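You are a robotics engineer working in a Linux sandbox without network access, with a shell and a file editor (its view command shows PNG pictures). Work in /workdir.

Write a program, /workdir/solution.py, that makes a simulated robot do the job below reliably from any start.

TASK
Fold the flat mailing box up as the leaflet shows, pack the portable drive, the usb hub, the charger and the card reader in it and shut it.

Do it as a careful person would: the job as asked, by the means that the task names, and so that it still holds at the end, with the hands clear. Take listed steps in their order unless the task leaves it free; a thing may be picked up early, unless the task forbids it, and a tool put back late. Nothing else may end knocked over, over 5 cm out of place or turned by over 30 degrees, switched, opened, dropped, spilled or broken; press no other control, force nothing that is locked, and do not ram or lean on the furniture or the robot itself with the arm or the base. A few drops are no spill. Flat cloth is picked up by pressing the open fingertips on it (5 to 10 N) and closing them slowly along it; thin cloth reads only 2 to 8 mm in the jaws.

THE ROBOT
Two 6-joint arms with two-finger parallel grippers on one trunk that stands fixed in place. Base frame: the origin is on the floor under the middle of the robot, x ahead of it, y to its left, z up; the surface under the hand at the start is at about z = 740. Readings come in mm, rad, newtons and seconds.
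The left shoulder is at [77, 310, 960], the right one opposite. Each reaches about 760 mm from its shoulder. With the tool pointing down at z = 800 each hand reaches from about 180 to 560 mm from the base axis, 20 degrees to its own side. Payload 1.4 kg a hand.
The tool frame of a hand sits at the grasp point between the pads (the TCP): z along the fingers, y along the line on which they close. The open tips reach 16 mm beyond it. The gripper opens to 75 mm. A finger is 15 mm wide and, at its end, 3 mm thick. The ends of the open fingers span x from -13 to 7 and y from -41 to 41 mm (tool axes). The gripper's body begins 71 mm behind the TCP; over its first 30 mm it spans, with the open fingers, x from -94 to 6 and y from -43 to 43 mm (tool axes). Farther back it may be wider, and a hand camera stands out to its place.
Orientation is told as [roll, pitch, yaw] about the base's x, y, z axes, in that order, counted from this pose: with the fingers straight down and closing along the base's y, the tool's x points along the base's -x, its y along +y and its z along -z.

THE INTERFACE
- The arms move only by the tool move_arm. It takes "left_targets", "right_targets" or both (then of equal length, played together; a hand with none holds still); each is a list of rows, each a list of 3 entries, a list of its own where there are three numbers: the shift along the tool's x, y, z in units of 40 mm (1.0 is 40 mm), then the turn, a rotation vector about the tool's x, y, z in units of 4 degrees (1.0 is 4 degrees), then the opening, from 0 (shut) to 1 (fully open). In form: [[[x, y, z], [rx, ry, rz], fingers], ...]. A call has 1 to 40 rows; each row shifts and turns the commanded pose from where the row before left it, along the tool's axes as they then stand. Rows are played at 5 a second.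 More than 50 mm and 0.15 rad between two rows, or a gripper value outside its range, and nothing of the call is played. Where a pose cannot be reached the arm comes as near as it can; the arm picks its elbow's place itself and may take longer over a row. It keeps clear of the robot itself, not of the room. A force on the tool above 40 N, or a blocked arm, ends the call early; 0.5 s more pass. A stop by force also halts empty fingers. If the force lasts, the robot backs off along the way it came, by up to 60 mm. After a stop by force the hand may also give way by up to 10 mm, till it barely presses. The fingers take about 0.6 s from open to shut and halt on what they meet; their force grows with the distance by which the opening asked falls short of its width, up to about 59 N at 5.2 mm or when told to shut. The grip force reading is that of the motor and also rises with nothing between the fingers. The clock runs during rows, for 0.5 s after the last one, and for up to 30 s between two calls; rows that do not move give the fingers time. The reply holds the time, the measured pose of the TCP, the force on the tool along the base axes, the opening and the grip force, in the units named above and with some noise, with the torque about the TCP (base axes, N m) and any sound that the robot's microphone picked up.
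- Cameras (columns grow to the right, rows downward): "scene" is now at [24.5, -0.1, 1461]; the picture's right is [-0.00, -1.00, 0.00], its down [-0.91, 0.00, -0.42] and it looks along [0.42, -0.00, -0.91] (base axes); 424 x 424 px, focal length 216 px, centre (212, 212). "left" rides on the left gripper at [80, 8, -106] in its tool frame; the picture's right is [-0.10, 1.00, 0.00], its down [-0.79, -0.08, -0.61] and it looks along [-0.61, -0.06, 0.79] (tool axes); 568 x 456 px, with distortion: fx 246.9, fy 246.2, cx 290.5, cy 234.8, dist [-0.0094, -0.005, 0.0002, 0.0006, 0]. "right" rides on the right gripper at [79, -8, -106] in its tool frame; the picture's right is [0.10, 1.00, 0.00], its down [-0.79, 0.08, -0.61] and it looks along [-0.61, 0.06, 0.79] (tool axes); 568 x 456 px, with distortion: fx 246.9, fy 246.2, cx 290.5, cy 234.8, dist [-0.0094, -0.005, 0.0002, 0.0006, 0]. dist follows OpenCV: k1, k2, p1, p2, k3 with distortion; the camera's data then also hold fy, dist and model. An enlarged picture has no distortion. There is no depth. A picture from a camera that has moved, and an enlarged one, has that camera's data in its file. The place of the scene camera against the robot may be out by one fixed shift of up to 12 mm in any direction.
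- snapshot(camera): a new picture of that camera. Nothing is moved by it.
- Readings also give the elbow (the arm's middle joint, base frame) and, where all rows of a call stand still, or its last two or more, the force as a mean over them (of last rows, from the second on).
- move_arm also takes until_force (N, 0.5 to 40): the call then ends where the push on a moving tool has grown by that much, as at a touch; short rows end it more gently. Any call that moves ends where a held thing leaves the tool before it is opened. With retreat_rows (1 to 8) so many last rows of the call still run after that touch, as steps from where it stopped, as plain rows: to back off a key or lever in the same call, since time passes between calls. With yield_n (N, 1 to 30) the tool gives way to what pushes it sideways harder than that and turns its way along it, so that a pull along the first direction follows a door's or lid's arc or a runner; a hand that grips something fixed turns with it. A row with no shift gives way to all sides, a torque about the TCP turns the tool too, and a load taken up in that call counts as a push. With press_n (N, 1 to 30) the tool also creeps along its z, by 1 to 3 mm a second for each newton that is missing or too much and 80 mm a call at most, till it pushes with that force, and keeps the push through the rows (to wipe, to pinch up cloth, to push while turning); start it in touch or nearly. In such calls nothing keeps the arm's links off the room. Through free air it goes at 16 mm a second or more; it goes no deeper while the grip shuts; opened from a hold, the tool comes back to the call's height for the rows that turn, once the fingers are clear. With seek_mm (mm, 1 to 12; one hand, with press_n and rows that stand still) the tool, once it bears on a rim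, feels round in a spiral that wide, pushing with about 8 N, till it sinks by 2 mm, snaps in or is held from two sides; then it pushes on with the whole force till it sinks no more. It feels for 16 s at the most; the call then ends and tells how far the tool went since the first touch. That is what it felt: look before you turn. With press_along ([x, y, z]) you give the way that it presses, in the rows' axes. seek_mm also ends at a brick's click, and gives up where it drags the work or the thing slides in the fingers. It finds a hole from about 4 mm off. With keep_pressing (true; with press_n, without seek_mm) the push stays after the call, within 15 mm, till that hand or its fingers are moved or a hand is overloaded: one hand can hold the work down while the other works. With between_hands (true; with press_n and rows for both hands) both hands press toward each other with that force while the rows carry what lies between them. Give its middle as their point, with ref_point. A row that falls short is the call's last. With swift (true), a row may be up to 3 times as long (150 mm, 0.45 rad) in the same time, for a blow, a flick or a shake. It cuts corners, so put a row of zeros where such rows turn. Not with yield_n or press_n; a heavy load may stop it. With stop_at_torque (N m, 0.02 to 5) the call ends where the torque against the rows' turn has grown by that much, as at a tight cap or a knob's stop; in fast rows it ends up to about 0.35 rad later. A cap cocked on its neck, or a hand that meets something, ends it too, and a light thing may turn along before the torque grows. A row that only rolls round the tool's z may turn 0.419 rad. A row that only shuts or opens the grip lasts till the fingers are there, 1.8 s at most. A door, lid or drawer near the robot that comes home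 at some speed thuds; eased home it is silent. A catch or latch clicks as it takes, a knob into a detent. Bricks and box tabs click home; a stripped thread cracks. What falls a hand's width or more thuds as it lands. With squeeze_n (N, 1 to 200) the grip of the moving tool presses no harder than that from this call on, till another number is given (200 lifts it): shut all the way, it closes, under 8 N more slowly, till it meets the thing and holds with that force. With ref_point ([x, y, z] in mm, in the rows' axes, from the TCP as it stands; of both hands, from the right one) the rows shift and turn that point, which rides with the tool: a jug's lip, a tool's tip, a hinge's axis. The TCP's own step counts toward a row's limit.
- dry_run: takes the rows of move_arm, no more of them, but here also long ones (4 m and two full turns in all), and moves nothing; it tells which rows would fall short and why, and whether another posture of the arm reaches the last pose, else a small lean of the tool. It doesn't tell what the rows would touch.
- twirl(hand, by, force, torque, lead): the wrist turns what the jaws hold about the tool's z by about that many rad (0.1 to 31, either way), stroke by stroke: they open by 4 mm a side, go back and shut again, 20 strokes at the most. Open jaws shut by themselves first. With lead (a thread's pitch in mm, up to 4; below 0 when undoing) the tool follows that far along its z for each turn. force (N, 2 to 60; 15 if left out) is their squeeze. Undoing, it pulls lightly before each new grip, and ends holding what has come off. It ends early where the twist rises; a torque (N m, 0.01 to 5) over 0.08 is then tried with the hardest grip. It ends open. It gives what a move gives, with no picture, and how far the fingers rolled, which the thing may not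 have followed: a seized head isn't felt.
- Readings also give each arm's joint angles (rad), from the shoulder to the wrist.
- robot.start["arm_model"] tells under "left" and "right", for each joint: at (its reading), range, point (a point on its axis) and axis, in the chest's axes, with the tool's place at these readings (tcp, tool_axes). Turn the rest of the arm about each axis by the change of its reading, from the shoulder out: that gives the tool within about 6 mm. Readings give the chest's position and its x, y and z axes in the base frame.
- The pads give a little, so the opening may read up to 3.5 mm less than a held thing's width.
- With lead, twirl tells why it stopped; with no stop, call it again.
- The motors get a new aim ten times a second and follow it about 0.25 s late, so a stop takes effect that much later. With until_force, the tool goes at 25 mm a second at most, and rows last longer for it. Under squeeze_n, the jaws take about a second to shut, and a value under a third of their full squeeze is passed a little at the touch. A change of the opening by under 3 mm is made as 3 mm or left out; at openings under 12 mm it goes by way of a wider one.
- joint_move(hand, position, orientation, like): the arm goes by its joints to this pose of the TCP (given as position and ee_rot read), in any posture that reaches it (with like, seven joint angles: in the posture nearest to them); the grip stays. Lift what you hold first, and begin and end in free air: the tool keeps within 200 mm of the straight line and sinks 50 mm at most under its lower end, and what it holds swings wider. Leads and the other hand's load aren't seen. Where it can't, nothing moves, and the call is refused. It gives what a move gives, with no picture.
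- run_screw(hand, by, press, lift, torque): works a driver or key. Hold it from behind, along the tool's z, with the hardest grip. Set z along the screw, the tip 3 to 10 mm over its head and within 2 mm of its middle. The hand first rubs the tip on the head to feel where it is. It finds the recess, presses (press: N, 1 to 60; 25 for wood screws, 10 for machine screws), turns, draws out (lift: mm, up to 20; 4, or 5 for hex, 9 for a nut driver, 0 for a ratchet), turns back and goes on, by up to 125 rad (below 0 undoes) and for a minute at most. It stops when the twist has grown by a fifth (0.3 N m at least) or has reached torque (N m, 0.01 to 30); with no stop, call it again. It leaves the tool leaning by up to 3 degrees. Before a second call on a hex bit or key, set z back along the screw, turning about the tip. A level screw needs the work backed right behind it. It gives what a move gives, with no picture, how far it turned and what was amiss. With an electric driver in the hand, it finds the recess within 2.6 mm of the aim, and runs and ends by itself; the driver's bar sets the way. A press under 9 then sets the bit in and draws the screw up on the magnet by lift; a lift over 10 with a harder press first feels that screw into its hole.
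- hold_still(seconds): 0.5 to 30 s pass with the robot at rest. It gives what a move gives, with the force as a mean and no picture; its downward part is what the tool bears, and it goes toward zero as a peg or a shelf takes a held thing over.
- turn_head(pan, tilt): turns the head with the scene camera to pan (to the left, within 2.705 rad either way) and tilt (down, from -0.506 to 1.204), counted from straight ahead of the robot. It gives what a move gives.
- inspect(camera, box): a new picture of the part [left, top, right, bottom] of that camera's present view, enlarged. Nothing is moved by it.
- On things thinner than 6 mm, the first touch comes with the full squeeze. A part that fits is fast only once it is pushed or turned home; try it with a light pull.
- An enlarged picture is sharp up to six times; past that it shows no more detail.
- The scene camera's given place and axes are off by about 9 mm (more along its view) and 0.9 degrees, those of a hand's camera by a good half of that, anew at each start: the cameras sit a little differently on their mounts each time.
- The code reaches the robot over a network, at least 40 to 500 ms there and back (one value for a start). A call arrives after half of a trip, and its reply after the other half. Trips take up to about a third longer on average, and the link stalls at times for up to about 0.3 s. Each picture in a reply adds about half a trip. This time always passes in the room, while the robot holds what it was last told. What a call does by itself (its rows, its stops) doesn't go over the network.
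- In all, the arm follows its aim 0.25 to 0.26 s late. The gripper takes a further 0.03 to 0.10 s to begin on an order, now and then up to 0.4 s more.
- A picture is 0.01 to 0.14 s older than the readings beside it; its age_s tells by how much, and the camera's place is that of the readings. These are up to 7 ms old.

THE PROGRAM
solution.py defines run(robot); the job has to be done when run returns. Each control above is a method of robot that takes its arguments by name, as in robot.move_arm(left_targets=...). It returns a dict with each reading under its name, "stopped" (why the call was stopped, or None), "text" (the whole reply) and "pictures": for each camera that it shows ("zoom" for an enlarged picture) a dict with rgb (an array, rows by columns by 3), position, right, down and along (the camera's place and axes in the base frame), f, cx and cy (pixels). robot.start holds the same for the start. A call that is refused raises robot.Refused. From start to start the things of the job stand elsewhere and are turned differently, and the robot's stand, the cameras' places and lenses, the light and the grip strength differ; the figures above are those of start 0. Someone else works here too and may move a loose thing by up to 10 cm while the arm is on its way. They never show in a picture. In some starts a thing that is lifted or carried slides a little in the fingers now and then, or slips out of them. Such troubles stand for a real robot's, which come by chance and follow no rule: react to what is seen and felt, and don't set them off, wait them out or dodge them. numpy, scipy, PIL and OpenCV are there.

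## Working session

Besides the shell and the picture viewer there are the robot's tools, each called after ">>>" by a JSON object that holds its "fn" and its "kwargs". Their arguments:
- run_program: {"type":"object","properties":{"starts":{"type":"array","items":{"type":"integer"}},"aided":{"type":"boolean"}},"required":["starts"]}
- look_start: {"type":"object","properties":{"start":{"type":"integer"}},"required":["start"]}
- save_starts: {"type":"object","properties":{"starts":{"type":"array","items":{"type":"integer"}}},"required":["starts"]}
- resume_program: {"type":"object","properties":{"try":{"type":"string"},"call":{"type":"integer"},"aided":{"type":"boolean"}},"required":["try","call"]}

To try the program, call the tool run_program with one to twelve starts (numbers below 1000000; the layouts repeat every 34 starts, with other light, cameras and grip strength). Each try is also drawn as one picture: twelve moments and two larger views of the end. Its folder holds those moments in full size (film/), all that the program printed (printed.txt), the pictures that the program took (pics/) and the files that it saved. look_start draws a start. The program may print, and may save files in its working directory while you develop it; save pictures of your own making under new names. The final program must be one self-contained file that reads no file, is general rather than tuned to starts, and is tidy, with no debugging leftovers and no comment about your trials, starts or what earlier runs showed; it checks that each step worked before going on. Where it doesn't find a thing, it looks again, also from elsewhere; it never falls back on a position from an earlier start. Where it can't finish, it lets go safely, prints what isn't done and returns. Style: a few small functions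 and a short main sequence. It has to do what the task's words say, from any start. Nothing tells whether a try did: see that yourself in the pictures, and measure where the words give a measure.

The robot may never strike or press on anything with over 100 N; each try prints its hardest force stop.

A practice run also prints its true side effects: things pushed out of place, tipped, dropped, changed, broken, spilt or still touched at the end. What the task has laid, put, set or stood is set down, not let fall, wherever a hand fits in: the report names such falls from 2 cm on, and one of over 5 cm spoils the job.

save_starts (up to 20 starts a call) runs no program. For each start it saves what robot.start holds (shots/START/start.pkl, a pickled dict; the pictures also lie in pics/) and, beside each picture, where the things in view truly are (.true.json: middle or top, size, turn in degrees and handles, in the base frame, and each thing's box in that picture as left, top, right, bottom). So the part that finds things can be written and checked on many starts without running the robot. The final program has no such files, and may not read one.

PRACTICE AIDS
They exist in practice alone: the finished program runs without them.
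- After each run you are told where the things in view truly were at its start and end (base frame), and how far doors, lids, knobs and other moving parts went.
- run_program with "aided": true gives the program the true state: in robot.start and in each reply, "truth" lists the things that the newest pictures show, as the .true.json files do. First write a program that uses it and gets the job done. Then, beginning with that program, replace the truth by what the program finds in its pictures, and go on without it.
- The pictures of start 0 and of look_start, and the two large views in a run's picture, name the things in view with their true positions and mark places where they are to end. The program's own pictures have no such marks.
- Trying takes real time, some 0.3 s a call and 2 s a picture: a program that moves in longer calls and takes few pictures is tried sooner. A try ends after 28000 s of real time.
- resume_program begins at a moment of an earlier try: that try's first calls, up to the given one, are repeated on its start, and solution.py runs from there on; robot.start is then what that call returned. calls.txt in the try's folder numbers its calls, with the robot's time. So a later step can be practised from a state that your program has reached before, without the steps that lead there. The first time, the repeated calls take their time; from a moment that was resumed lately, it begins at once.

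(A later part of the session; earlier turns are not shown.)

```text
truly, parts that move: flat mailing box left back ear turns from 90 (shut) to 0 (open) degrees: 0 at the start, 0 to 0 on the way, 0 at the end; flat mailing box right front ear turns from 90 (shut) to 0 (open) degrees: -0 at the start, -0 to -0 on the way, -0 at the end; flat mailing box right side turns from 90 (shut) to 0 (open) degrees: 0 at the start, 0 to 0 on the way, 0 at the end; flat mailing box left side turns from 90 (shut) to 0 (open) degrees: 0 at the start, 0 to 0 on the way, 0 at the end; flat mailing box left lid wing turns from 90 (shut) to 0 (open) degrees: 0 at the start, 0 to 0 on the way, 0 at the end; flat mailing box back wall turns from 90 (shut) to 0 (open) degrees: -0 at the start, -0 to -0 on the way, -0 at the end; flat mailing box right back ear turns from 90 (shut) to 0 (open) degrees: 0 at the start, 0 to 0 on the way, 0 at the end; flat mailing box front wall turns from 90 (shut) to 0 (open) degrees: -0 at the start, -0 to -0 on the way, -0 at the end
end t=4 calls=5 real=10 cpu=2

start 4: the program ran to its end; ended at 5 s after 5 calls; force stops 0; side effects: none; picture: runs/075_start4/film.png
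truly, at the start (base frame, mm): flat mailing box middle [389.0, -38.0, 741.0], turned -102.0 degrees; portable drive middle [432.0, 165.0, 748.0], turned 45.0 degrees; flat mailing box inside top [390.0, -39.0, 743.0], turned -102.0 degrees; usb hub middle [597.0, 131.0, 749.0], turned 141.0 degrees; charger middle [307.0, -280.0, 750.0], turned 111.0 degrees; card reader middle [395.0, -334.0, 748.0], turned -144.0 degrees; flat mailing box right side middle [364.0, -160.0, 741.0], turned to 0.0 degrees (shut 90.0, open 0.0); key brush middle [295.0, 445.0, 781.0], turned -90.0 degrees; flat mailing box right front ear middle [269.0, -140.0, 741.0], turned to -0.0 degrees (shut 90.0, open 0.0); air bulb middle [295.0, 385.0, 784.0], turned -90.0 degrees; flat mailing box right back ear middle [455.0, -179.0, 741.0], turned to 0.0 degrees (shut 90.0, open 0.0); lens pen middle [295.0, 505.0, 773.0], turned -90.0 degrees; flat mailing box front wall middle [296.0, -19.0, 741.0], turned to -0.0 degrees (shut 90.0, open 0.0); flat mailing box back wall middle [481.0, -58.0, 741.0], turned to -0.0 degrees (shut 90.0, open 0.0); flat mailing box wall top middle [271.0, -14.0, 741.0], turned to -0.0 degrees (shut 90.0, open 0.0); flat mailing box right lid wing middle [548.0, -188.0, 741.0], turned to 0.0 degrees (shut 90.0, open 0.0)
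truly, at the end (base frame, mm): flat mailing box middle [389.0, -38.0, 741.0], turned -102.0 degrees; portable drive middle [432.0, 165.0, 748.0], turned 45.0 degrees; flat mailing box inside top [390.0, -39.0, 743.0], turned -102.0 degrees; usb hub middle [597.0, 131.0, 749.0], turned 141.0 degrees; charger middle [307.0, -280.0, 750.0], turned 111.0 degrees; card reader middle [395.0, -334.0, 748.0], turned -144.0 degrees; key brush middle [295.0, 445.0, 781.0], turned -90.0 degrees; air bulb middle [295.0, 385.0, 784.0], turned -90.0 degrees; lens pen middle [295.0, 505.0, 773.0], turned -90.0 degrees; flat mailing box right front ear middle [269.0, -140.0, 741.0], turned to -0.0 degrees (shut 90.0, open 0.0); purple cloth middle [496.0, 296.0, 760.0], its own corners [[442.0, 222.0, 742.0], [510.0, 269.0, 741.0], [621.0, 291.0, 741.0], [391.0, 377.0, 741.0]], 31% lying open; flat mailing box right side middle [364.0, -160.0, 741.0], turned to 0.0 degrees (shut 90.0, open 0.0); flat mailing box right back ear middle [455.0, -179.0, 741.0], turned to 0.0 degrees (shut 90.0, open 0.0); kit tray middle [476.0, 540.0, 753.0], turned -90.0 degrees; flat mailing box left front ear middle [319.0, 103.0, 741.0], turned to -0.0 degrees (shut 90.0, open 0.0); flat mailing box left side middle [414.0, 83.0, 741.0], turned to 0.0 degrees (shut 90.0, open 0.0)
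truly, parts that move: flat mailing box right side turns from 90 (shut) to 0 (open) degrees: 0 at the start, 0 to 0 on the way, 0 at the end; flat mailing box right front ear turns from 90 (shut) to 0 (open) degrees: -0 at the start, -0 to -0 on the way, -0 at the end; flat mailing box right back ear turns from 90 (shut) to 0 (open) degrees: 0 at the start, 0 to 0 on the way, 0 at the end; flat mailing box front wall turns from 90 (shut) to 0 (open) degrees: -0 at the start, -0 to -0 on the way, -0 at the end; flat mailing box back wall turns from 90 (shut) to 0 (open) degrees: -0 at the start, -0 to -0 on the way, -0 at the end; flat mailing box wall top turns from 90 (shut) to 0 (open) degrees: -0 at the start, -0 to -0 on the way, -0 at the end; flat mailing box right lid wing turns from 90 (shut) to 0 (open) degrees: 0 at the start, 0 to 0 on the way, 0 at the end; flat mailing box left front ear turns from 90 (shut) to 0 (open) degrees: -0 at the start, -0 to -0 on the way, -0 at the end
end t=4 calls=5 real=12 cpu=2

start 7: the program ran to its end; ended at 7 s after 5 calls; force stops 0; side effects: none; picture: runs/075_start7/film.png
truly, at the start (base frame, mm): flat mailing box middle [451.0, -150.0, 741.0], turned -85.0 degrees; portable drive middle [338.0, 90.0, 748.0], turned 36.0 degrees; flat mailing box inside top [453.0, -150.0, 743.0], turned -85.0 degrees; usb hub middle [635.0, 104.0, 749.0], turned 156.0 degrees; charger middle [346.0, -340.0, 750.0], turned 169.0 degrees; card reader middle [501.0, -372.0, 748.0], turned -123.0 degrees; flat mailing box left front ear middle [344.0, -35.0, 741.0], turned to -0.0 degrees (shut 90.0, open 0.0); flat mailing box right front ear middle [365.0, -282.0, 741.0], turned to -0.0 degrees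 (shut 90.0, open 0.0); flat mailing box inner wall middle [306.0, -163.0, 741.0], turned to 0.0 degrees (shut 90.0, open 0.0); flat mailing box wall top middle [331.0, -161.0, 741.0], turned to -0.0 degrees (shut 90.0, open 0.0); flat mailing box front wall middle [357.0, -158.0, 741.0], turned to -0.0 degrees (shut 90.0, open 0.0); flat mailing box left side middle [440.0, -27.0, 741.0], turned to 0.0 degrees (shut 90.0, open 0.0); flat mailing box right side middle [462.0, -274.0, 741.0], turned to 0.0 degrees (shut 90.0, open 0.0); flat mailing box left back ear middle [534.0, -19.0, 741.0], turned to 0.0 degrees (shut 90.0, open 0.0); flat mailing box right back ear middle [555.0, -266.0, 741.0], turned to 0.0 degrees (shut 90.0, open 0.0); flat mailing box back wall middle [545.0, -142.0, 741.0], turned to -0.0 degrees (shut 90.0, open 0.0)
truly, at the end (base frame, mm): flat mailing box middle [451.0, -150.0, 741.0], turned -85.0 degrees; portable drive middle [338.0, 90.0, 748.0], turned 36.0 degrees; flat mailing box inside top [453.0, -150.0, 743.0], turned -85.0 degrees; usb hub middle [635.0, 104.0, 749.0], turned 156.0 degrees; charger middle [346.0, -340.0, 750.0], turned 169.0 degrees; card reader middle [501.0, -372.0, 748.0], turned -123.0 degrees; key brush middle [295.0, 395.0, 781.0], turned -90.0 degrees; lens pen middle [295.0, 455.0, 773.0], turned -90.0 degrees; air bulb middle [295.0, 335.0, 784.0], turned -90.0 degrees; flat mailing box right front ear middle [365.0, -282.0, 741.0], turned to -0.0 degrees (shut 90.0, open 0.0); flat mailing box inner wall middle [306.0, -163.0, 741.0], turned to 0.0 degrees (shut 90.0, open 0.0); flat mailing box right side middle [462.0, -274.0, 741.0], turned to 0.0 degrees (shut 90.0, open 0.0); flat mailing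 box wall top middle [331.0, -161.0, 741.0], turned to -0.0 degrees (shut 90.0, open 0.0); flat mailing box front wall middle [357.0, -158.0, 741.0], turned to -0.0 degrees (shut 90.0, open 0.0); kit tray middle [476.0, 490.0, 753.0], turned -90.0 degrees; purple cloth middle [496.0, 246.0, 760.0], its own corners [[442.0, 172.0, 742.0], [510.0, 219.0, 741.0], [621.0, 241.0, 741.0], [391.0, 327.0, 741.0]], 31% lying open
truly, parts that move: flat mailing box left front ear turns from 90 (shut) to 0 (open) degrees: -0 at the start, -0 to -0 on the way, -0 at the end; flat mailing box right front ear turns from 90 (shut) to 0 (open) degrees: -0 at the start, -0 to -0 on the way, -0 at the end; flat mailing box inner wall turns from 90 (shut) to 0 (open) degrees: 0 at the start, 0 to 0 on the way, 0 at the end; flat mailing box wall top turns from 90 (shut) to 0 (open) degrees: -0 at the start, -0 to -0 on the way, -0 at the end; flat mailing box front wall turns from 90 (shut) to 0 (open) degrees: -0 at the start, -0 to -0 on the way, -0 at the end; flat mailing box left side turns from 90 (shut) to 0 (open) degrees: 0 at the start, 0 to 0 on the way, 0 at the end; flat mailing box right side turns from 90 (shut) to 0 (open) degrees: 0 at the start, 0 to 0 on the way, 0 at the end; flat mailing box left back ear turns from 90 (shut) to 0 (open) degrees: 0 at the start, 0 to 0 on the way, 0 at the end
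end t=5 calls=5 real=15 cpu=2

start 9: the program ran to its end; ended at 7 s after 5 calls; force stops 0; side effects: none; picture: runs/075_start9/film.png
truly, at the start (base frame, mm): flat mailing box middle [419.0, 22.0, 741.0], turned -120.0 degrees; portable drive middle [367.0, 247.0, 748.0], turned -98.0 degrees; flat mailing box inside top [420.0, 21.0, 743.0], turned -120.0 degrees; usb hub middle [573.0, 193.0, 749.0], turned -77.0 degrees; charger middle [293.0, -268.0, 750.0], turned -20.0 degrees; card reader middle [467.0, -271.0, 748.0], turned -17.0 degrees; key brush middle [295.0, 495.0, 781.0], turned -90.0 degrees; air bulb middle [295.0, 435.0, 784.0], turned -90.0 degrees; lens pen middle [295.0, 555.0, 773.0], turned -90.0 degrees; flat mailing box right side middle [357.0, -86.0, 741.0], turned to 0.0 degrees (shut 90.0, open 0.0); flat mailing box right front ear middle [273.0, -38.0, 741.0], turned to -0.0 degrees (shut 90.0, open 0.0); flat mailing box right back ear middle [439.0, -132.0, 741.0], turned to 0.0 degrees (shut 90.0, open 0.0); flat mailing box front wall middle [337.0, 69.0, 741.0], turned to -0.0 degrees (shut 90.0, open 0.0); flat mailing box wall top middle [314.0, 82.0, 741.0], turned to -0.0 degrees (shut 90.0, open 0.0); flat mailing box right lid wing middle [524.0, -169.0, 741.0], turned to 0.0 degrees (shut 90.0, open 0.0); flat mailing box back wall middle [501.0, -24.0, 741.0], turned to -0.0 degrees (shut 90.0, open 0.0)
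truly, at the end (base frame, mm): flat mailing box middle [419.0, 22.0, 741.0], turned -120.0 degrees; portable drive middle [367.0, 247.0, 748.0], turned -98.0 degrees; flat mailing box inside top [420.0, 21.0, 743.0], turned -120.0 degrees; usb hub middle [573.0, 193.0, 749.0], turned -77.0 degrees; charger middle [293.0, -268.0, 750.0], turned -20.0 degrees; card reader middle [467.0, -271.0, 748.0], turned -17.0 degrees; air bulb middle [295.0, 435.0, 784.0], turned -90.0 degrees; key brush middle [295.0, 495.0, 781.0], turned -90.0 degrees; lens pen middle [295.0, 555.0, 773.0], turned -90.0 degrees; purple cloth middle [496.0, 346.0, 760.0], its own corners [[442.0, 272.0, 742.0], [510.0, 319.0, 741.0], [621.0, 341.0, 741.0], [391.0, 427.0, 741.0]], 31% lying open; flat mailing box left front ear middle [396.0, 178.0, 741.0], turned to -0.0 degrees (shut 90.0, open 0.0); flat mailing box inner wall middle [292.0, 94.0, 741.0], turned to 0.0 degrees (shut 90.0, open 0.0); kit tray middle [476.0, 590.0, 753.0], turned -90.0 degrees; flat mailing box wall top middle [314.0, 82.0, 741.0], turned to -0.0 degrees (shut 90.0, open 0.0); flat mailing box right back ear middle [439.0, -132.0, 741.0], turned to 0.0 degrees (shut 90.0, open 0.0); supply tester middle [220.0, -710.0, 751.0], turned -176.0 degrees
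truly, parts that move: flat mailing box right side turns from 90 (shut) to 0 (open) degrees: 0 at the start, 0 to 0 on the way, 0 at the end; flat mailing box right front ear turns from 90 (shut) to 0 (open) degrees: -0 at the start, -0 to -0 on the way, -0 at the end; flat mailing box right back ear turns from 90 (shut) to 0 (open) degrees: 0 at the start, 0 to 0 on the way, 0 at the end; flat mailing box front wall turns from 90 (shut) to 0 (open) degrees: -0 at the start, -0 to -0 on the way, -0 at the end; flat mailing box wall top turns from 90 (shut) to 0 (open) degrees: -0 at the start, -0 to -0 on the way, -0 at the end; flat mailing box right lid wing turns from 90 (shut) to 0 (open) degrees: 0 at the start, 0 to 0 on the way, 0 at the end; flat mailing box back wall turns from 90 (shut) to 0 (open) degrees: -0 at the start, -0 to -0 on the way, -0 at the end; flat mailing box left front ear turns from 90 (shut) to 0 (open) degrees: -0 at the start, -0 to -0 on the way, -0 at the end
end t=4 calls=5 real=12 cpu=2

start 10: the program ran to its end; ended at 7 s after 5 calls; force stops 0; side effects: none; picture: runs/075_start10/film.png
truly, at the start (base frame, mm): flat mailing box middle [342.0, -123.0, 741.0], turned -63.0 degrees; portable drive middle [321.0, 105.0, 748.0], turned 22.0 degrees; flat mailing box inside top [344.0, -122.0, 743.0], turned -63.0 degrees; usb hub middle [197.0, 65.0, 749.0], turned -1.0 degrees; charger middle [240.0, -370.0, 750.0], turned -116.0 degrees; card reader middle [490.0, -347.0, 748.0], turned 153.0 degrees; flat mailing box left side middle [286.0, -12.0, 741.0], turned to 0.0 degrees (shut 90.0, open 0.0); flat mailing box left front ear middle [200.0, -56.0, 741.0], turned to -0.0 degrees (shut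 90.0, open 0.0); flat mailing box left back ear middle [370.0, 30.0, 741.0], turned to 0.0 degrees (shut 90.0, open 0.0); flat mailing box right front ear middle [313.0, -277.0, 741.0], turned to -0.0 degrees (shut 90.0, open 0.0); flat mailing box wall top middle [235.0, -177.0, 741.0], turned to -0.0 degrees (shut 90.0, open 0.0); flat mailing box front wall middle [259.0, -165.0, 741.0], turned to -0.0 degrees (shut 90.0, open 0.0); flat mailing box inner wall middle [213.0, -189.0, 741.0], turned to 0.0 degrees (shut 90.0, open 0.0); flat mailing box right side middle [399.0, -233.0, 741.0], turned to 0.0 degrees (shut 90.0, open 0.0); flat mailing box back wall middle [426.0, -80.0, 741.0], turned to -0.0 degrees (shut 90.0, open 0.0); flat mailing box left lid wing middle [456.0, 64.0, 741.0], turned to 0.0 degrees (shut 90.0, open 0.0)
truly, at the end (base frame, mm): flat mailing box middle [342.0, -123.0, 741.0], turned -63.0 degrees; portable drive middle [321.0, 105.0, 748.0], turned 22.0 degrees; flat mailing box inside top [344.0, -122.0, 743.0], turned -63.0 degrees; usb hub middle [197.0, 65.0, 749.0], turned -1.0 degrees; charger middle [240.0, -370.0, 750.0], turned -116.0 degrees; card reader middle [490.0, -347.0, 748.0], turned 153.0 degrees; key brush middle [195.0, 395.0, 781.0], turned -90.0 degrees; lens pen middle [195.0, 455.0, 773.0], turned -90.0 degrees; air bulb middle [195.0, 335.0, 784.0], turned -90.0 degrees; flat mailing box right front ear middle [313.0, -277.0, 741.0], turned to -0.0 degrees (shut 90.0, open 0.0); kit tray middle [376.0, 490.0, 753.0], turned -90.0 degrees; purple cloth middle [396.0, 246.0, 760.0], its own corners [[342.0, 172.0, 742.0], [410.0, 220.0, 741.0], [521.0, 241.0, 741.0], [290.0, 328.0, 741.0]], 31% lying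 open; flat mailing box inner wall middle [213.0, -189.0, 741.0], turned to 0.0 degrees (shut 90.0, open 0.0); flat mailing box wall top middle [235.0, -177.0, 741.0], turned to -0.0 degrees (shut 90.0, open 0.0); flat mailing box right side middle [399.0, -233.0, 741.0], turned to 0.0 degrees (shut 90.0, open 0.0); flat mailing box front wall middle [259.0, -165.0, 741.0], turned to -0.0 degrees (shut 90.0, open 0.0)
truly, parts that move: flat mailing box left side turns from 90 (shut) to 0 (open) degrees: 0 at the start, 0 to 0 on the way, 0 at the end; flat mailing box left front ear turns from 90 (shut) to 0 (open) degrees: -0 at the start, -0 to -0 on the way, -0 at the end; flat mailing box left back ear turns from 90 (shut) to 0 (open) degrees: 0 at the start, 0 to 0 on the way, 0 at the end; flat mailing box right front ear turns from 90 (shut) to 0 (open) degrees: -0 at the start, -0 to -0 on the way, -0 at the end; flat mailing box wall top turns from 90 (shut) to 0 (open) degrees: -0 at the start, -0 to -0 on the way, -0 at the end; flat mailing box front wall turns from 90 (shut) to 0 (open) degrees: -0 at the start, -0 to -0 on the way, -0 at the end; flat mailing box inner wall turns from 90 (shut) to 0 (open) degrees: 0 at the start, 0 to 0 on the way, 0 at the end; flat mailing box right side turns from 90 (shut) to 0 (open) degrees: 0 at the start, 0 to 0 on the way, 0 at the end
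end t=5 calls=5 real=17 cpu=2

start 12: the program ran to its end; ended at 7 s after 5 calls; force stops 0; side effects: none; picture: runs/075_start12/film.png
truly, at the start (base frame, mm): flat mailing box middle [356.0, -35.0, 741.0], turned -65.0 degrees; portable drive middle [334.0, 253.0, 748.0], turned 165.0 degrees; flat mailing box inside top [358.0, -34.0, 743.0], turned -65.0 degrees; usb hub middle [273.0, 155.0, 749.0], turned -81.0 degrees; charger middle [300.0, -246.0, 750.0], turned 71.0 degrees; card reader middle [609.0, -214.0, 748.0], turned -174.0 degrees; flat mailing box right front ear middle [320.0, -188.0, 741.0], turned to -0.0 degrees (shut 90.0, open 0.0); flat mailing box right side middle [408.0, -148.0, 741.0], turned to 0.0 degrees (shut 90.0, open 0.0); flat mailing box left side middle [305.0, 78.0, 741.0], turned to 0.0 degrees (shut 90.0, open 0.0); flat mailing box left front ear middle [217.0, 37.0, 741.0], turned to -0.0 degrees (shut 90.0, open 0.0); flat mailing box front wall middle [271.0, -74.0, 741.0], turned to -0.0 degrees (shut 90.0, open 0.0); flat mailing box wall top middle [247.0, -85.0, 741.0], turned to -0.0 degrees (shut 90.0, open 0.0); flat mailing box inner wall middle [224.0, -96.0, 741.0], turned to 0.0 degrees (shut 90.0, open 0.0); flat mailing box right back ear middle [493.0, -108.0, 741.0], turned to 0.0 degrees (shut 90.0, open 0.0); flat mailing box left back ear middle [390.0, 117.0, 741.0], turned to 0.0 degrees (shut 90.0, open 0.0); flat mailing box back wall middle [442.0, 4.0, 741.0], turned to -0.0 degrees (shut 90.0, open 0.0)
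truly, at the end (base frame, mm): flat mailing box middle [356.0, -35.0, 741.0], turned -65.0 degrees; portable drive middle [334.0, 253.0, 748.0], turned 165.0 degrees; flat mailing box inside top [358.0, -34.0, 743.0], turned -65.0 degrees; usb hub middle [273.0, 155.0, 749.0], turned -81.0 degrees; charger middle [300.0, -246.0, 750.0], turned 71.0 degrees; card reader middle [609.0, -214.0, 748.0], turned -174.0 degrees; air bulb middle [245.0, 435.0, 784.0], turned -90.0 degrees; key brush middle [245.0, 495.0, 781.0], turned -90.0 degrees; lens pen middle [245.0, 555.0, 773.0], turned -90.0 degrees; purple cloth middle [446.0, 346.0, 760.0], its own corners [[392.0, 272.0, 742.0], [460.0, 319.0, 741.0], [571.0, 341.0, 741.0], [341.0, 427.0, 741.0]], 31% lying open; flat mailing box right front ear middle [320.0, -188.0, 741.0], turned to -0.0 degrees (shut 90.0, open 0.0); kit tray middle [426.0, 590.0, 753.0], turned -90.0 degrees; flat mailing box right side middle [408.0, -148.0, 741.0], turned to 0.0 degrees (shut 90.0, open 0.0); flat mailing box inner wall middle [224.0, -96.0, 741.0], turned to 0.0 degrees (shut 90.0, open 0.0); flat mailing box wall top middle [247.0, -85.0, 741.0], turned to -0.0 degrees (shut 90.0, open 0.0); flat mailing box left back ear middle [390.0, 117.0, 741.0], turned to 0.0 degrees (shut 90.0, open 0.0)
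truly, parts that move: flat mailing box right front ear turns from 90 (shut) to 0 (open) degrees: -0 at the start, -0 to -0 on the way, -0 at the end; flat mailing box right side turns from 90 (shut) to 0 (open) degrees: 0 at the start, 0 to 0 on the way, 0 at the end; flat mailing box left side turns from 90 (shut) to 0 (open) degrees: 0 at the start, 0 to 0 on the way, 0 at the end; flat mailing box left front ear turns from 90 (shut) to 0 (open) degrees: -0 at the start, -0 to -0 on the way, -0 at the end; flat mailing box front wall turns from 90 (shut) to 0 (open) degrees: -0 at the start, -0 to -0 on the way, -0 at the end; flat mailing box wall top turns from 90 (shut) to 0 (open) degrees: -0 at the start, -0 to -0 on the way, -0 at the end; flat mailing box inner wall turns from 90 (shut) to 0 (open) degrees: 0 at the start, 0 to 0 on the way, 0 at the end; flat mailing box right back ear turns from 90 (shut) to 0 (open) degrees: 0 at the start, 0 to 0 on the way, 0 at the end
end t=5 calls=5 real=16 cpu=2

start 14: the program ran to its end; ended at 6 s after 5 calls; force stops 0; side effects: none; picture: runs/075_start14/film.png
truly, at the start (base frame, mm): flat mailing box middle [426.0, -61.0, 741.0], turned -104.0 degrees; portable drive middle [348.0, 201.0, 748.0], turned -127.0 degrees; flat mailing box inside top [428.0, -61.0, 743.0], turned -104.0 degrees; usb hub middle [674.0, 106.0, 749.0], turned -175.0 degrees; charger middle [433.0, -282.0, 750.0], turned -6.0 degrees; card reader middle [714.0, -245.0, 748.0], turned 114.0 degrees; flat mailing box right front ear middle [302.0, -158.0, 741.0], turned to -0.0 degrees (shut 90.0, open 0.0); flat mailing box right side middle [396.0, -182.0, 741.0], turned to 0.0 degrees (shut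 90.0, open 0.0); flat mailing box left front ear middle [362.0, 83.0, 741.0], turned to -0.0 degrees (shut 90.0, open 0.0); flat mailing box right back ear middle [487.0, -204.0, 741.0], turned to 0.0 degrees (shut 90.0, open 0.0); flat mailing box front wall middle [335.0, -38.0, 741.0], turned to -0.0 degrees (shut 90.0, open 0.0); flat mailing box wall top middle [310.0, -32.0, 741.0], turned to -0.0 degrees (shut 90.0, open 0.0); flat mailing box inner wall middle [285.0, -26.0, 741.0], turned to -0.0 degrees (shut 90.0, open 0.0); flat mailing box left side middle [456.0, 59.0, 741.0], turned to 0.0 degrees (shut 90.0, open 0.0); flat mailing box back wall middle [518.0, -84.0, 741.0], turned to -0.0 degrees (shut 90.0, open 0.0); flat mailing box right lid wing middle [579.0, -217.0, 741.0], turned to 0.0 degrees (shut 90.0, open 0.0)
truly, at the end (base frame, mm): flat mailing box middle [426.0, -61.0, 741.0], turned -104.0 degrees; portable drive middle [348.0, 201.0, 748.0], turned -127.0 degrees; flat mailing box inside top [428.0, -61.0, 743.0], turned -104.0 degrees; usb hub middle [674.0, 106.0, 749.0], turned -175.0 degrees; charger middle [433.0, -282.0, 750.0], turned -6.0 degrees; card reader middle [714.0, -245.0, 748.0], turned 114.0 degrees; key brush middle [345.0, 445.0, 781.0], turned -90.0 degrees; air bulb middle [345.0, 385.0, 784.0], turned -90.0 degrees; lens pen middle [345.0, 505.0, 773.0], turned -90.0 degrees; flat mailing box right front ear middle [302.0, -158.0, 741.0], turned to -0.0 degrees (shut 90.0, open 0.0); flat mailing box right side middle [396.0, -182.0, 741.0], turned to 0.0 degrees (shut 90.0, open 0.0); flat mailing box right back ear middle [487.0, -204.0, 741.0], turned to 0.0 degrees (shut 90.0, open 0.0); purple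 cloth middle [546.0, 296.0, 760.0], its own corners [[492.0, 222.0, 742.0], [560.0, 270.0, 741.0], [671.0, 291.0, 741.0], [440.0, 378.0, 741.0]], 31% lying open; flat mailing box left front ear middle [362.0, 83.0, 741.0], turned to -0.0 degrees (shut 90.0, open 0.0); kit tray middle [526.0, 540.0, 753.0], turned -90.0 degrees; flat mailing box front wall middle [335.0, -38.0, 741.0], turned to -0.0 degrees (shut 90.0, open 0.0)
truly, parts that move: flat mailing box right front ear turns from 90 (shut) to 0 (open) degrees: -0 at the start, -0 to -0 on the way, -0 at the end; flat mailing box right side turns from 90 (shut) to 0 (open) degrees: 0 at the start, 0 to 0 on the way, 0 at the end; flat mailing box left front ear turns from 90 (shut) to 0 (open) degrees: -0 at the start, -0 to -0 on the way, -0 at the end; flat mailing box right back ear turns from 90 (shut) to 0 (open) degrees: 0 at the start, 0 to 0 on the way, 0 at the end; flat mailing box front wall turns from 90 (shut) to 0 (open) degrees: -0 at the start, -0 to -0 on the way, -0 at the end; flat mailing box wall top turns from 90 (shut) to 0 (open) degrees: -0 at the start, -0 to -0 on the way, -0 at the end; flat mailing box inner wall turns from 90 (shut) to 0 (open) degrees: -0 at the start, -0 to -0 on the way, -0 at the end; flat mailing box left side turns from 90 (shut) to 0 (open) degrees: 0 at the start, 0 to 0 on the way, 0 at the end
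end t=5 calls=5 real=10 cpu=2

start 15: the program ran to its end; ended at 5 s after 5 calls; force stops 0; side effects: none; picture: runs/075_start15/film.png
truly, at the start (base frame, mm): flat mailing box middle [317.0, 21.0, 741.0], turned -103.0 degrees; portable drive middle [298.0, 230.0, 748.0], turned 75.0 degrees; flat mailing box inside top [318.0, 21.0, 743.0], turned -103.0 degrees; usb hub middle [450.0, 219.0, 749.0], turned 99.0 degrees; charger middle [370.0, -261.0, 750.0], turned 59.0 degrees; card reader middle [460.0, -225.0, 748.0], turned 5.0 degrees; flat mailing box right back ear middle [379.0, -121.0, 741.0], turned to 0.0 degrees (shut 90.0, open 0.0); flat mailing box left side middle [345.0, 142.0, 741.0], turned to 0.0 degrees (shut 90.0, open 0.0); flat mailing box right side middle [288.0, -100.0, 741.0], turned to 0.0 degrees (shut 90.0, open 0.0); flat mailing box left front ear middle [251.0, 164.0, 741.0], turned to -0.0 degrees (shut 90.0, open 0.0); flat mailing box left back ear middle [436.0, 120.0, 741.0], turned to 0.0 degrees (shut 90.0, open 0.0); flat mailing box right lid wing middle [471.0, -133.0, 741.0], turned to 0.0 degrees (shut 90.0, open 0.0); purple cloth middle [396.0, 346.0, 760.0], its own corners [[342.0, 272.0, 742.0], [410.0, 319.0, 741.0], [521.0, 341.0, 741.0], [291.0, 427.0, 741.0]], 31% lying open; flat mailing box back wall middle [408.0, -1.0, 741.0], turned to -0.0 degrees (shut 90.0, open 0.0); flat mailing box right front ear middle [194.0, -77.0, 741.0], turned to -0.0 degrees (shut 90.0, open 0.0); flat mailing box front wall middle [225.0, 43.0, 741.0], turned to -0.0 degrees (shut 90.0, open 0.0)
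truly, at the end (base frame, mm): flat mailing box middle [317.0, 21.0, 741.0], turned -103.0 degrees; portable drive middle [298.0, 230.0, 748.0], turned 75.0 degrees; flat mailing box inside top [318.0, 21.0, 743.0], turned -103.0 degrees; usb hub middle [450.0, 219.0, 749.0], turned 99.0 degrees; charger middle [370.0, -261.0, 750.0], turned 59.0 degrees; card reader middle [460.0, -225.0, 748.0], turned 5.0 degrees; air bulb middle [195.0, 435.0, 784.0], turned -90.0 degrees; key brush middle [195.0, 495.0, 781.0], turned -90.0 degrees; purple cloth middle [396.0, 346.0, 760.0], its own corners [[342.0, 272.0, 742.0], [410.0, 319.0, 741.0], [521.0, 341.0, 741.0], [291.0, 427.0, 741.0]], 31% lying open; lens pen middle [195.0, 555.0, 773.0], turned -90.0 degrees; flat mailing box left front ear middle [251.0, 164.0, 741.0], turned to -0.0 degrees (shut 90.0, open 0.0); kit tray middle [376.0, 590.0, 753.0], turned -90.0 degrees; flat mailing box left side middle [345.0, 142.0, 741.0], turned to 0.0 degrees (shut 90.0, open 0.0); flat mailing box right side middle [288.0, -100.0, 741.0], turned to 0.0 degrees (shut 90.0, open 0.0); flat mailing box right back ear middle [379.0, -121.0, 741.0], turned to 0.0 degrees (shut 90.0, open 0.0); flat mailing box right front ear middle [194.0, -77.0, 741.0], turned to -0.0 degrees (shut 90.0, open 0.0)
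truly, parts that move: flat mailing box right back ear turns from 90 (shut) to 0 (open) degrees: 0 at the start, 0 to 0 on the way, 0 at the end; flat mailing box left side turns from 90 (shut) to 0 (open) degrees: 0 at the start, 0 to 0 on the way, 0 at the end; flat mailing box right side turns from 90 (shut) to 0 (open) degrees: 0 at the start, 0 to 0 on the way, 0 at the end; flat mailing box left front ear turns from 90 (shut) to 0 (open) degrees: -0 at the start, -0 to -0 on the way, -0 at the end; flat mailing box left back ear turns from 90 (shut) to 0 (open) degrees: 0 at the start, 0 to 0 on the way, 0 at the end; flat mailing box right lid wing turns from 90 (shut) to 0 (open) degrees: 0 at the start, 0 to 0 on the way, 0 at the end; flat mailing box back wall turns from 90 (shut) to 0 (open) degrees: -0 at the start, -0 to -0 on the way, -0 at the end; flat mailing box right front ear turns from 90 (shut) to 0 (open) degrees: -0 at the start, -0 to -0 on the way, -0 at the end
end t=4 calls=5 real=10 cpu=2

start 17: the program ran to its end; ended at 6 s after 5 calls; force stops 0; side effects: none; picture: runs/075_start17/film.png
truly, at the start (base frame, mm): flat mailing box middle [449.0, 10.0, 741.0], turned -86.0 degrees; portable drive middle [434.0, 242.0, 748.0], turned -88.0 degrees; flat mailing box inside top [451.0, 10.0, 743.0], turned -86.0 degrees; usb hub middle [649.0, 206.0, 749.0], turned 96.0 degrees; charger middle [385.0, -172.0, 750.0], turned 3.0 degrees; card reader middle [557.0, -185.0, 748.0], turned -113.0 degrees; flat mailing box left front ear middle [344.0, 127.0, 741.0], turned to -0.0 degrees (shut 90.0, open 0.0); flat mailing box left side middle [441.0, 134.0, 741.0], turned to 0.0 degrees (shut 90.0, open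 0.0); flat mailing box right front ear middle [362.0, -120.0, 741.0], turned to -0.0 degrees (shut 90.0, open 0.0); flat mailing box left back ear middle [534.0, 141.0, 741.0], turned to 0.0 degrees (shut 90.0, open 0.0); flat mailing box inner wall middle [304.0, 0.0, 741.0], turned to 0.0 degrees (shut 90.0, open 0.0); flat mailing box wall top middle [330.0, 2.0, 741.0], turned to -0.0 degrees (shut 90.0, open 0.0); flat mailing box front wall middle [355.0, 4.0, 741.0], turned to -0.0 degrees (shut 90.0, open 0.0); flat mailing box right side middle [458.0, -114.0, 741.0], turned to 0.0 degrees (shut 90.0, open 0.0); purple cloth middle [496.0, 396.0, 760.0], its own corners [[442.0, 322.0, 742.0], [510.0, 369.0, 741.0], [621.0, 391.0, 741.0], [391.0, 477.0, 741.0]], 31% lying open; flat mailing box back wall middle [543.0, 17.0, 741.0], turned to -0.0 degrees (shut 90.0, open 0.0)
truly, at the end (base frame, mm): flat mailing box middle [449.0, 10.0, 741.0], turned -86.0 degrees; portable drive middle [434.0, 242.0, 748.0], turned -88.0 degrees; flat mailing box inside top [451.0, 10.0, 743.0], turned -86.0 degrees; usb hub middle [649.0, 206.0, 749.0], turned 96.0 degrees; charger middle [385.0, -172.0, 750.0], turned 3.0 degrees; card reader middle [557.0, -185.0, 748.0], turned -113.0 degrees; air bulb middle [295.0, 485.0, 784.0], turned -90.0 degrees; key brush middle [295.0, 545.0, 781.0], turned -90.0 degrees; lens pen middle [295.0, 605.0, 773.0], turned -90.0 degrees; purple cloth middle [496.0, 396.0, 760.0], its own corners [[442.0, 322.0, 742.0], [510.0, 369.0, 741.0], [621.0, 391.0, 741.0], [391.0, 477.0, 741.0]], 31% lying open; supply tester middle [220.0, -660.0, 751.0], turned -176.0 degrees; flat mailing box left front ear middle [344.0, 127.0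, 741.0], turned to -0.0 degrees (shut 90.0, open 0.0); flat mailing box right front ear middle [362.0, -120.0, 741.0], turned to -0.0 degrees (shut 90.0, open 0.0); wide supply plug middle [76.0, -656.0, 745.0], turned 165.0 degrees; flat mailing box left side middle [441.0, 134.0, 741.0], turned to 0.0 degrees (shut 90.0, open 0.0); flat mailing box right side middle [458.0, -114.0, 741.0], turned to 0.0 degrees (shut 90.0, open 0.0)
truly, parts that move: flat mailing box left front ear turns from 90 (shut) to 0 (open) degrees: -0 at the start, -0 to -0 on the way, -0 at the end; flat mailing box left side turns from 90 (shut) to 0 (open) degrees: 0 at the start, 0 to 0 on the way, 0 at the end; flat mailing box right front ear turns from 90 (shut) to 0 (open) degrees: -0 at the start, -0 to -0 on the way, -0 at the end; flat mailing box left back ear turns from 90 (shut) to 0 (open) degrees: 0 at the start, 0 to 0 on the way, 0 at the end; flat mailing box inner wall turns from 90 (shut) to 0 (open) degrees: 0 at the start, 0 to 0 on the way, 0 at the end; flat mailing box wall top turns from 90 (shut) to 0 (open) degrees: -0 at the start, -0 to -0 on the way, -0 at the end; flat mailing box front wall turns from 90 (shut) to 0 (open) degrees: -0 at the start, -0 to -0 on the way, -0 at the end; flat mailing box right side turns from 90 (shut) to 0 (open) degrees: 0 at the start, 0 to 0 on the way, 0 at the end
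end t=4 calls=5 real=11 cpu=1

start 18: the program ran to its end; ended at 8 s after 5 calls; force stops 0; side effects: none; picture: runs/075_start18/film.png
truly, at the start (base frame, mm): flat mailing box middle [451.0, 35.0, 741.0], turned -70.0 degrees; portable drive middle [352.0, 307.0, 748.0], turned -76.0 degrees; flat mailing box inside top [453.0, 35.0, 743.0], turned -70.0 degrees; usb hub middle [566.0, 262.0, 749.0], turned -69.0 degrees; charger middle [339.0, -225.0, 750.0], turned -158.0 degrees; card reader middle [517.0, -178.0, 748.0], turned 165.0 degrees; flat mailing box inner wall middle [314.0, -15.0, 741.0], turned to -0.0 degrees (shut 90.0, open 0.0); flat mailing box wall top middle [338.0, -7.0, 741.0], turned to -0.0 degrees (shut 90.0, open 0.0); flat mailing box right front ear middle [403.0, -115.0, 741.0], turned to -0.0 degrees (shut 90.0, open 0.0); flat mailing box front wall middle [362.0, 2.0, 741.0], turned to -0.0 degrees (shut 90.0, open 0.0); key brush middle [345.0, 545.0, 781.0], turned -90.0 degrees; air bulb middle [345.0, 485.0, 784.0], turned -90.0 degrees; flat mailing box right side middle [494.0, -82.0, 741.0], turned to 0.0 degrees (shut 90.0, open 0.0); lens pen middle [345.0, 605.0, 773.0], turned -90.0 degrees; flat mailing box left front ear middle [317.0, 118.0, 741.0], turned to -0.0 degrees (shut 90.0, open 0.0); flat mailing box left side middle [408.0, 151.0, 741.0], turned to 0.0 degrees (shut 90.0, open 0.0)
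truly, at the end (base frame, mm): flat mailing box middle [451.0, 35.0, 741.0], turned -70.0 degrees; portable drive middle [352.0, 307.0, 748.0], turned -76.0 degrees; flat mailing box inside top [453.0, 35.0, 743.0], turned -70.0 degrees; usb hub middle [566.0, 262.0, 749.0], turned -69.0 degrees; charger middle [339.0, -225.0, 750.0], turned -158.0 degrees; card reader middle [517.0, -178.0, 748.0], turned 165.0 degrees; air bulb middle [345.0, 485.0, 784.0], turned -90.0 degrees; key brush middle [345.0, 545.0, 781.0], turned -90.0 degrees; lens pen middle [345.0, 605.0, 773.0], turned -90.0 degrees; supply tester middle [270.0, -660.0, 751.0], turned -176.0 degrees; flat mailing box left front ear middle [317.0, 118.0, 741.0], turned to -0.0 degrees (shut 90.0, open 0.0); purple cloth middle [546.0, 396.0, 760.0], its own corners [[492.0, 322.0, 742.0], [560.0, 370.0, 741.0], [671.0, 391.0, 741.0], [440.0, 478.0, 741.0]], 31% lying open; flat mailing box left side middle [408.0, 151.0, 741.0], turned to 0.0 degrees (shut 90.0, open 0.0); wide supply plug middle [126.0, -656.0, 745.0], turned 165.0 degrees; flat mailing box right front ear middle [403.0, -115.0, 741.0], turned to -0.0 degrees (shut 90.0, open 0.0); screwdriver middle [35.0, -660.0, 751.0], turned -178.0 degrees
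truly, parts that move: flat mailing box inner wall turns from 90 (shut) to 0 (open) degrees: -0 at the start, -0 to -0 on the way, -0 at the end; flat mailing box wall top turns from 90 (shut) to 0 (open) degrees: -0 at the start, -0 to -0 on the way, -0 at the end; flat mailing box right front ear turns from 90 (shut) to 0 (open) degrees: -0 at the start, -0 to -0 on the way, -0 at the end; flat mailing box front wall turns from 90 (shut) to 0 (open) degrees: -0 at the start, -0 to -0 on the way, -0 at the end; flat mailing box right side turns from 90 (shut) to 0 (open) degrees: 0 at the start, 0 to 0 on the way, 0 at the end; flat mailing box left front ear turns from 90 (shut) to 0 (open) degrees: -0 at the start, -0 to -0 on the way, -0 at the end; flat mailing box left side turns from 90 (shut) to 0 (open) degrees: 0 at the start, 0 to 0 on the way, 0 at the end; flat mailing box left back ear turns from 90 (shut) to 0 (open) degrees: 0 at the start, 0 to 0 on the way, 0 at the end
end t=5 calls=5 real=15 cpu=2
```

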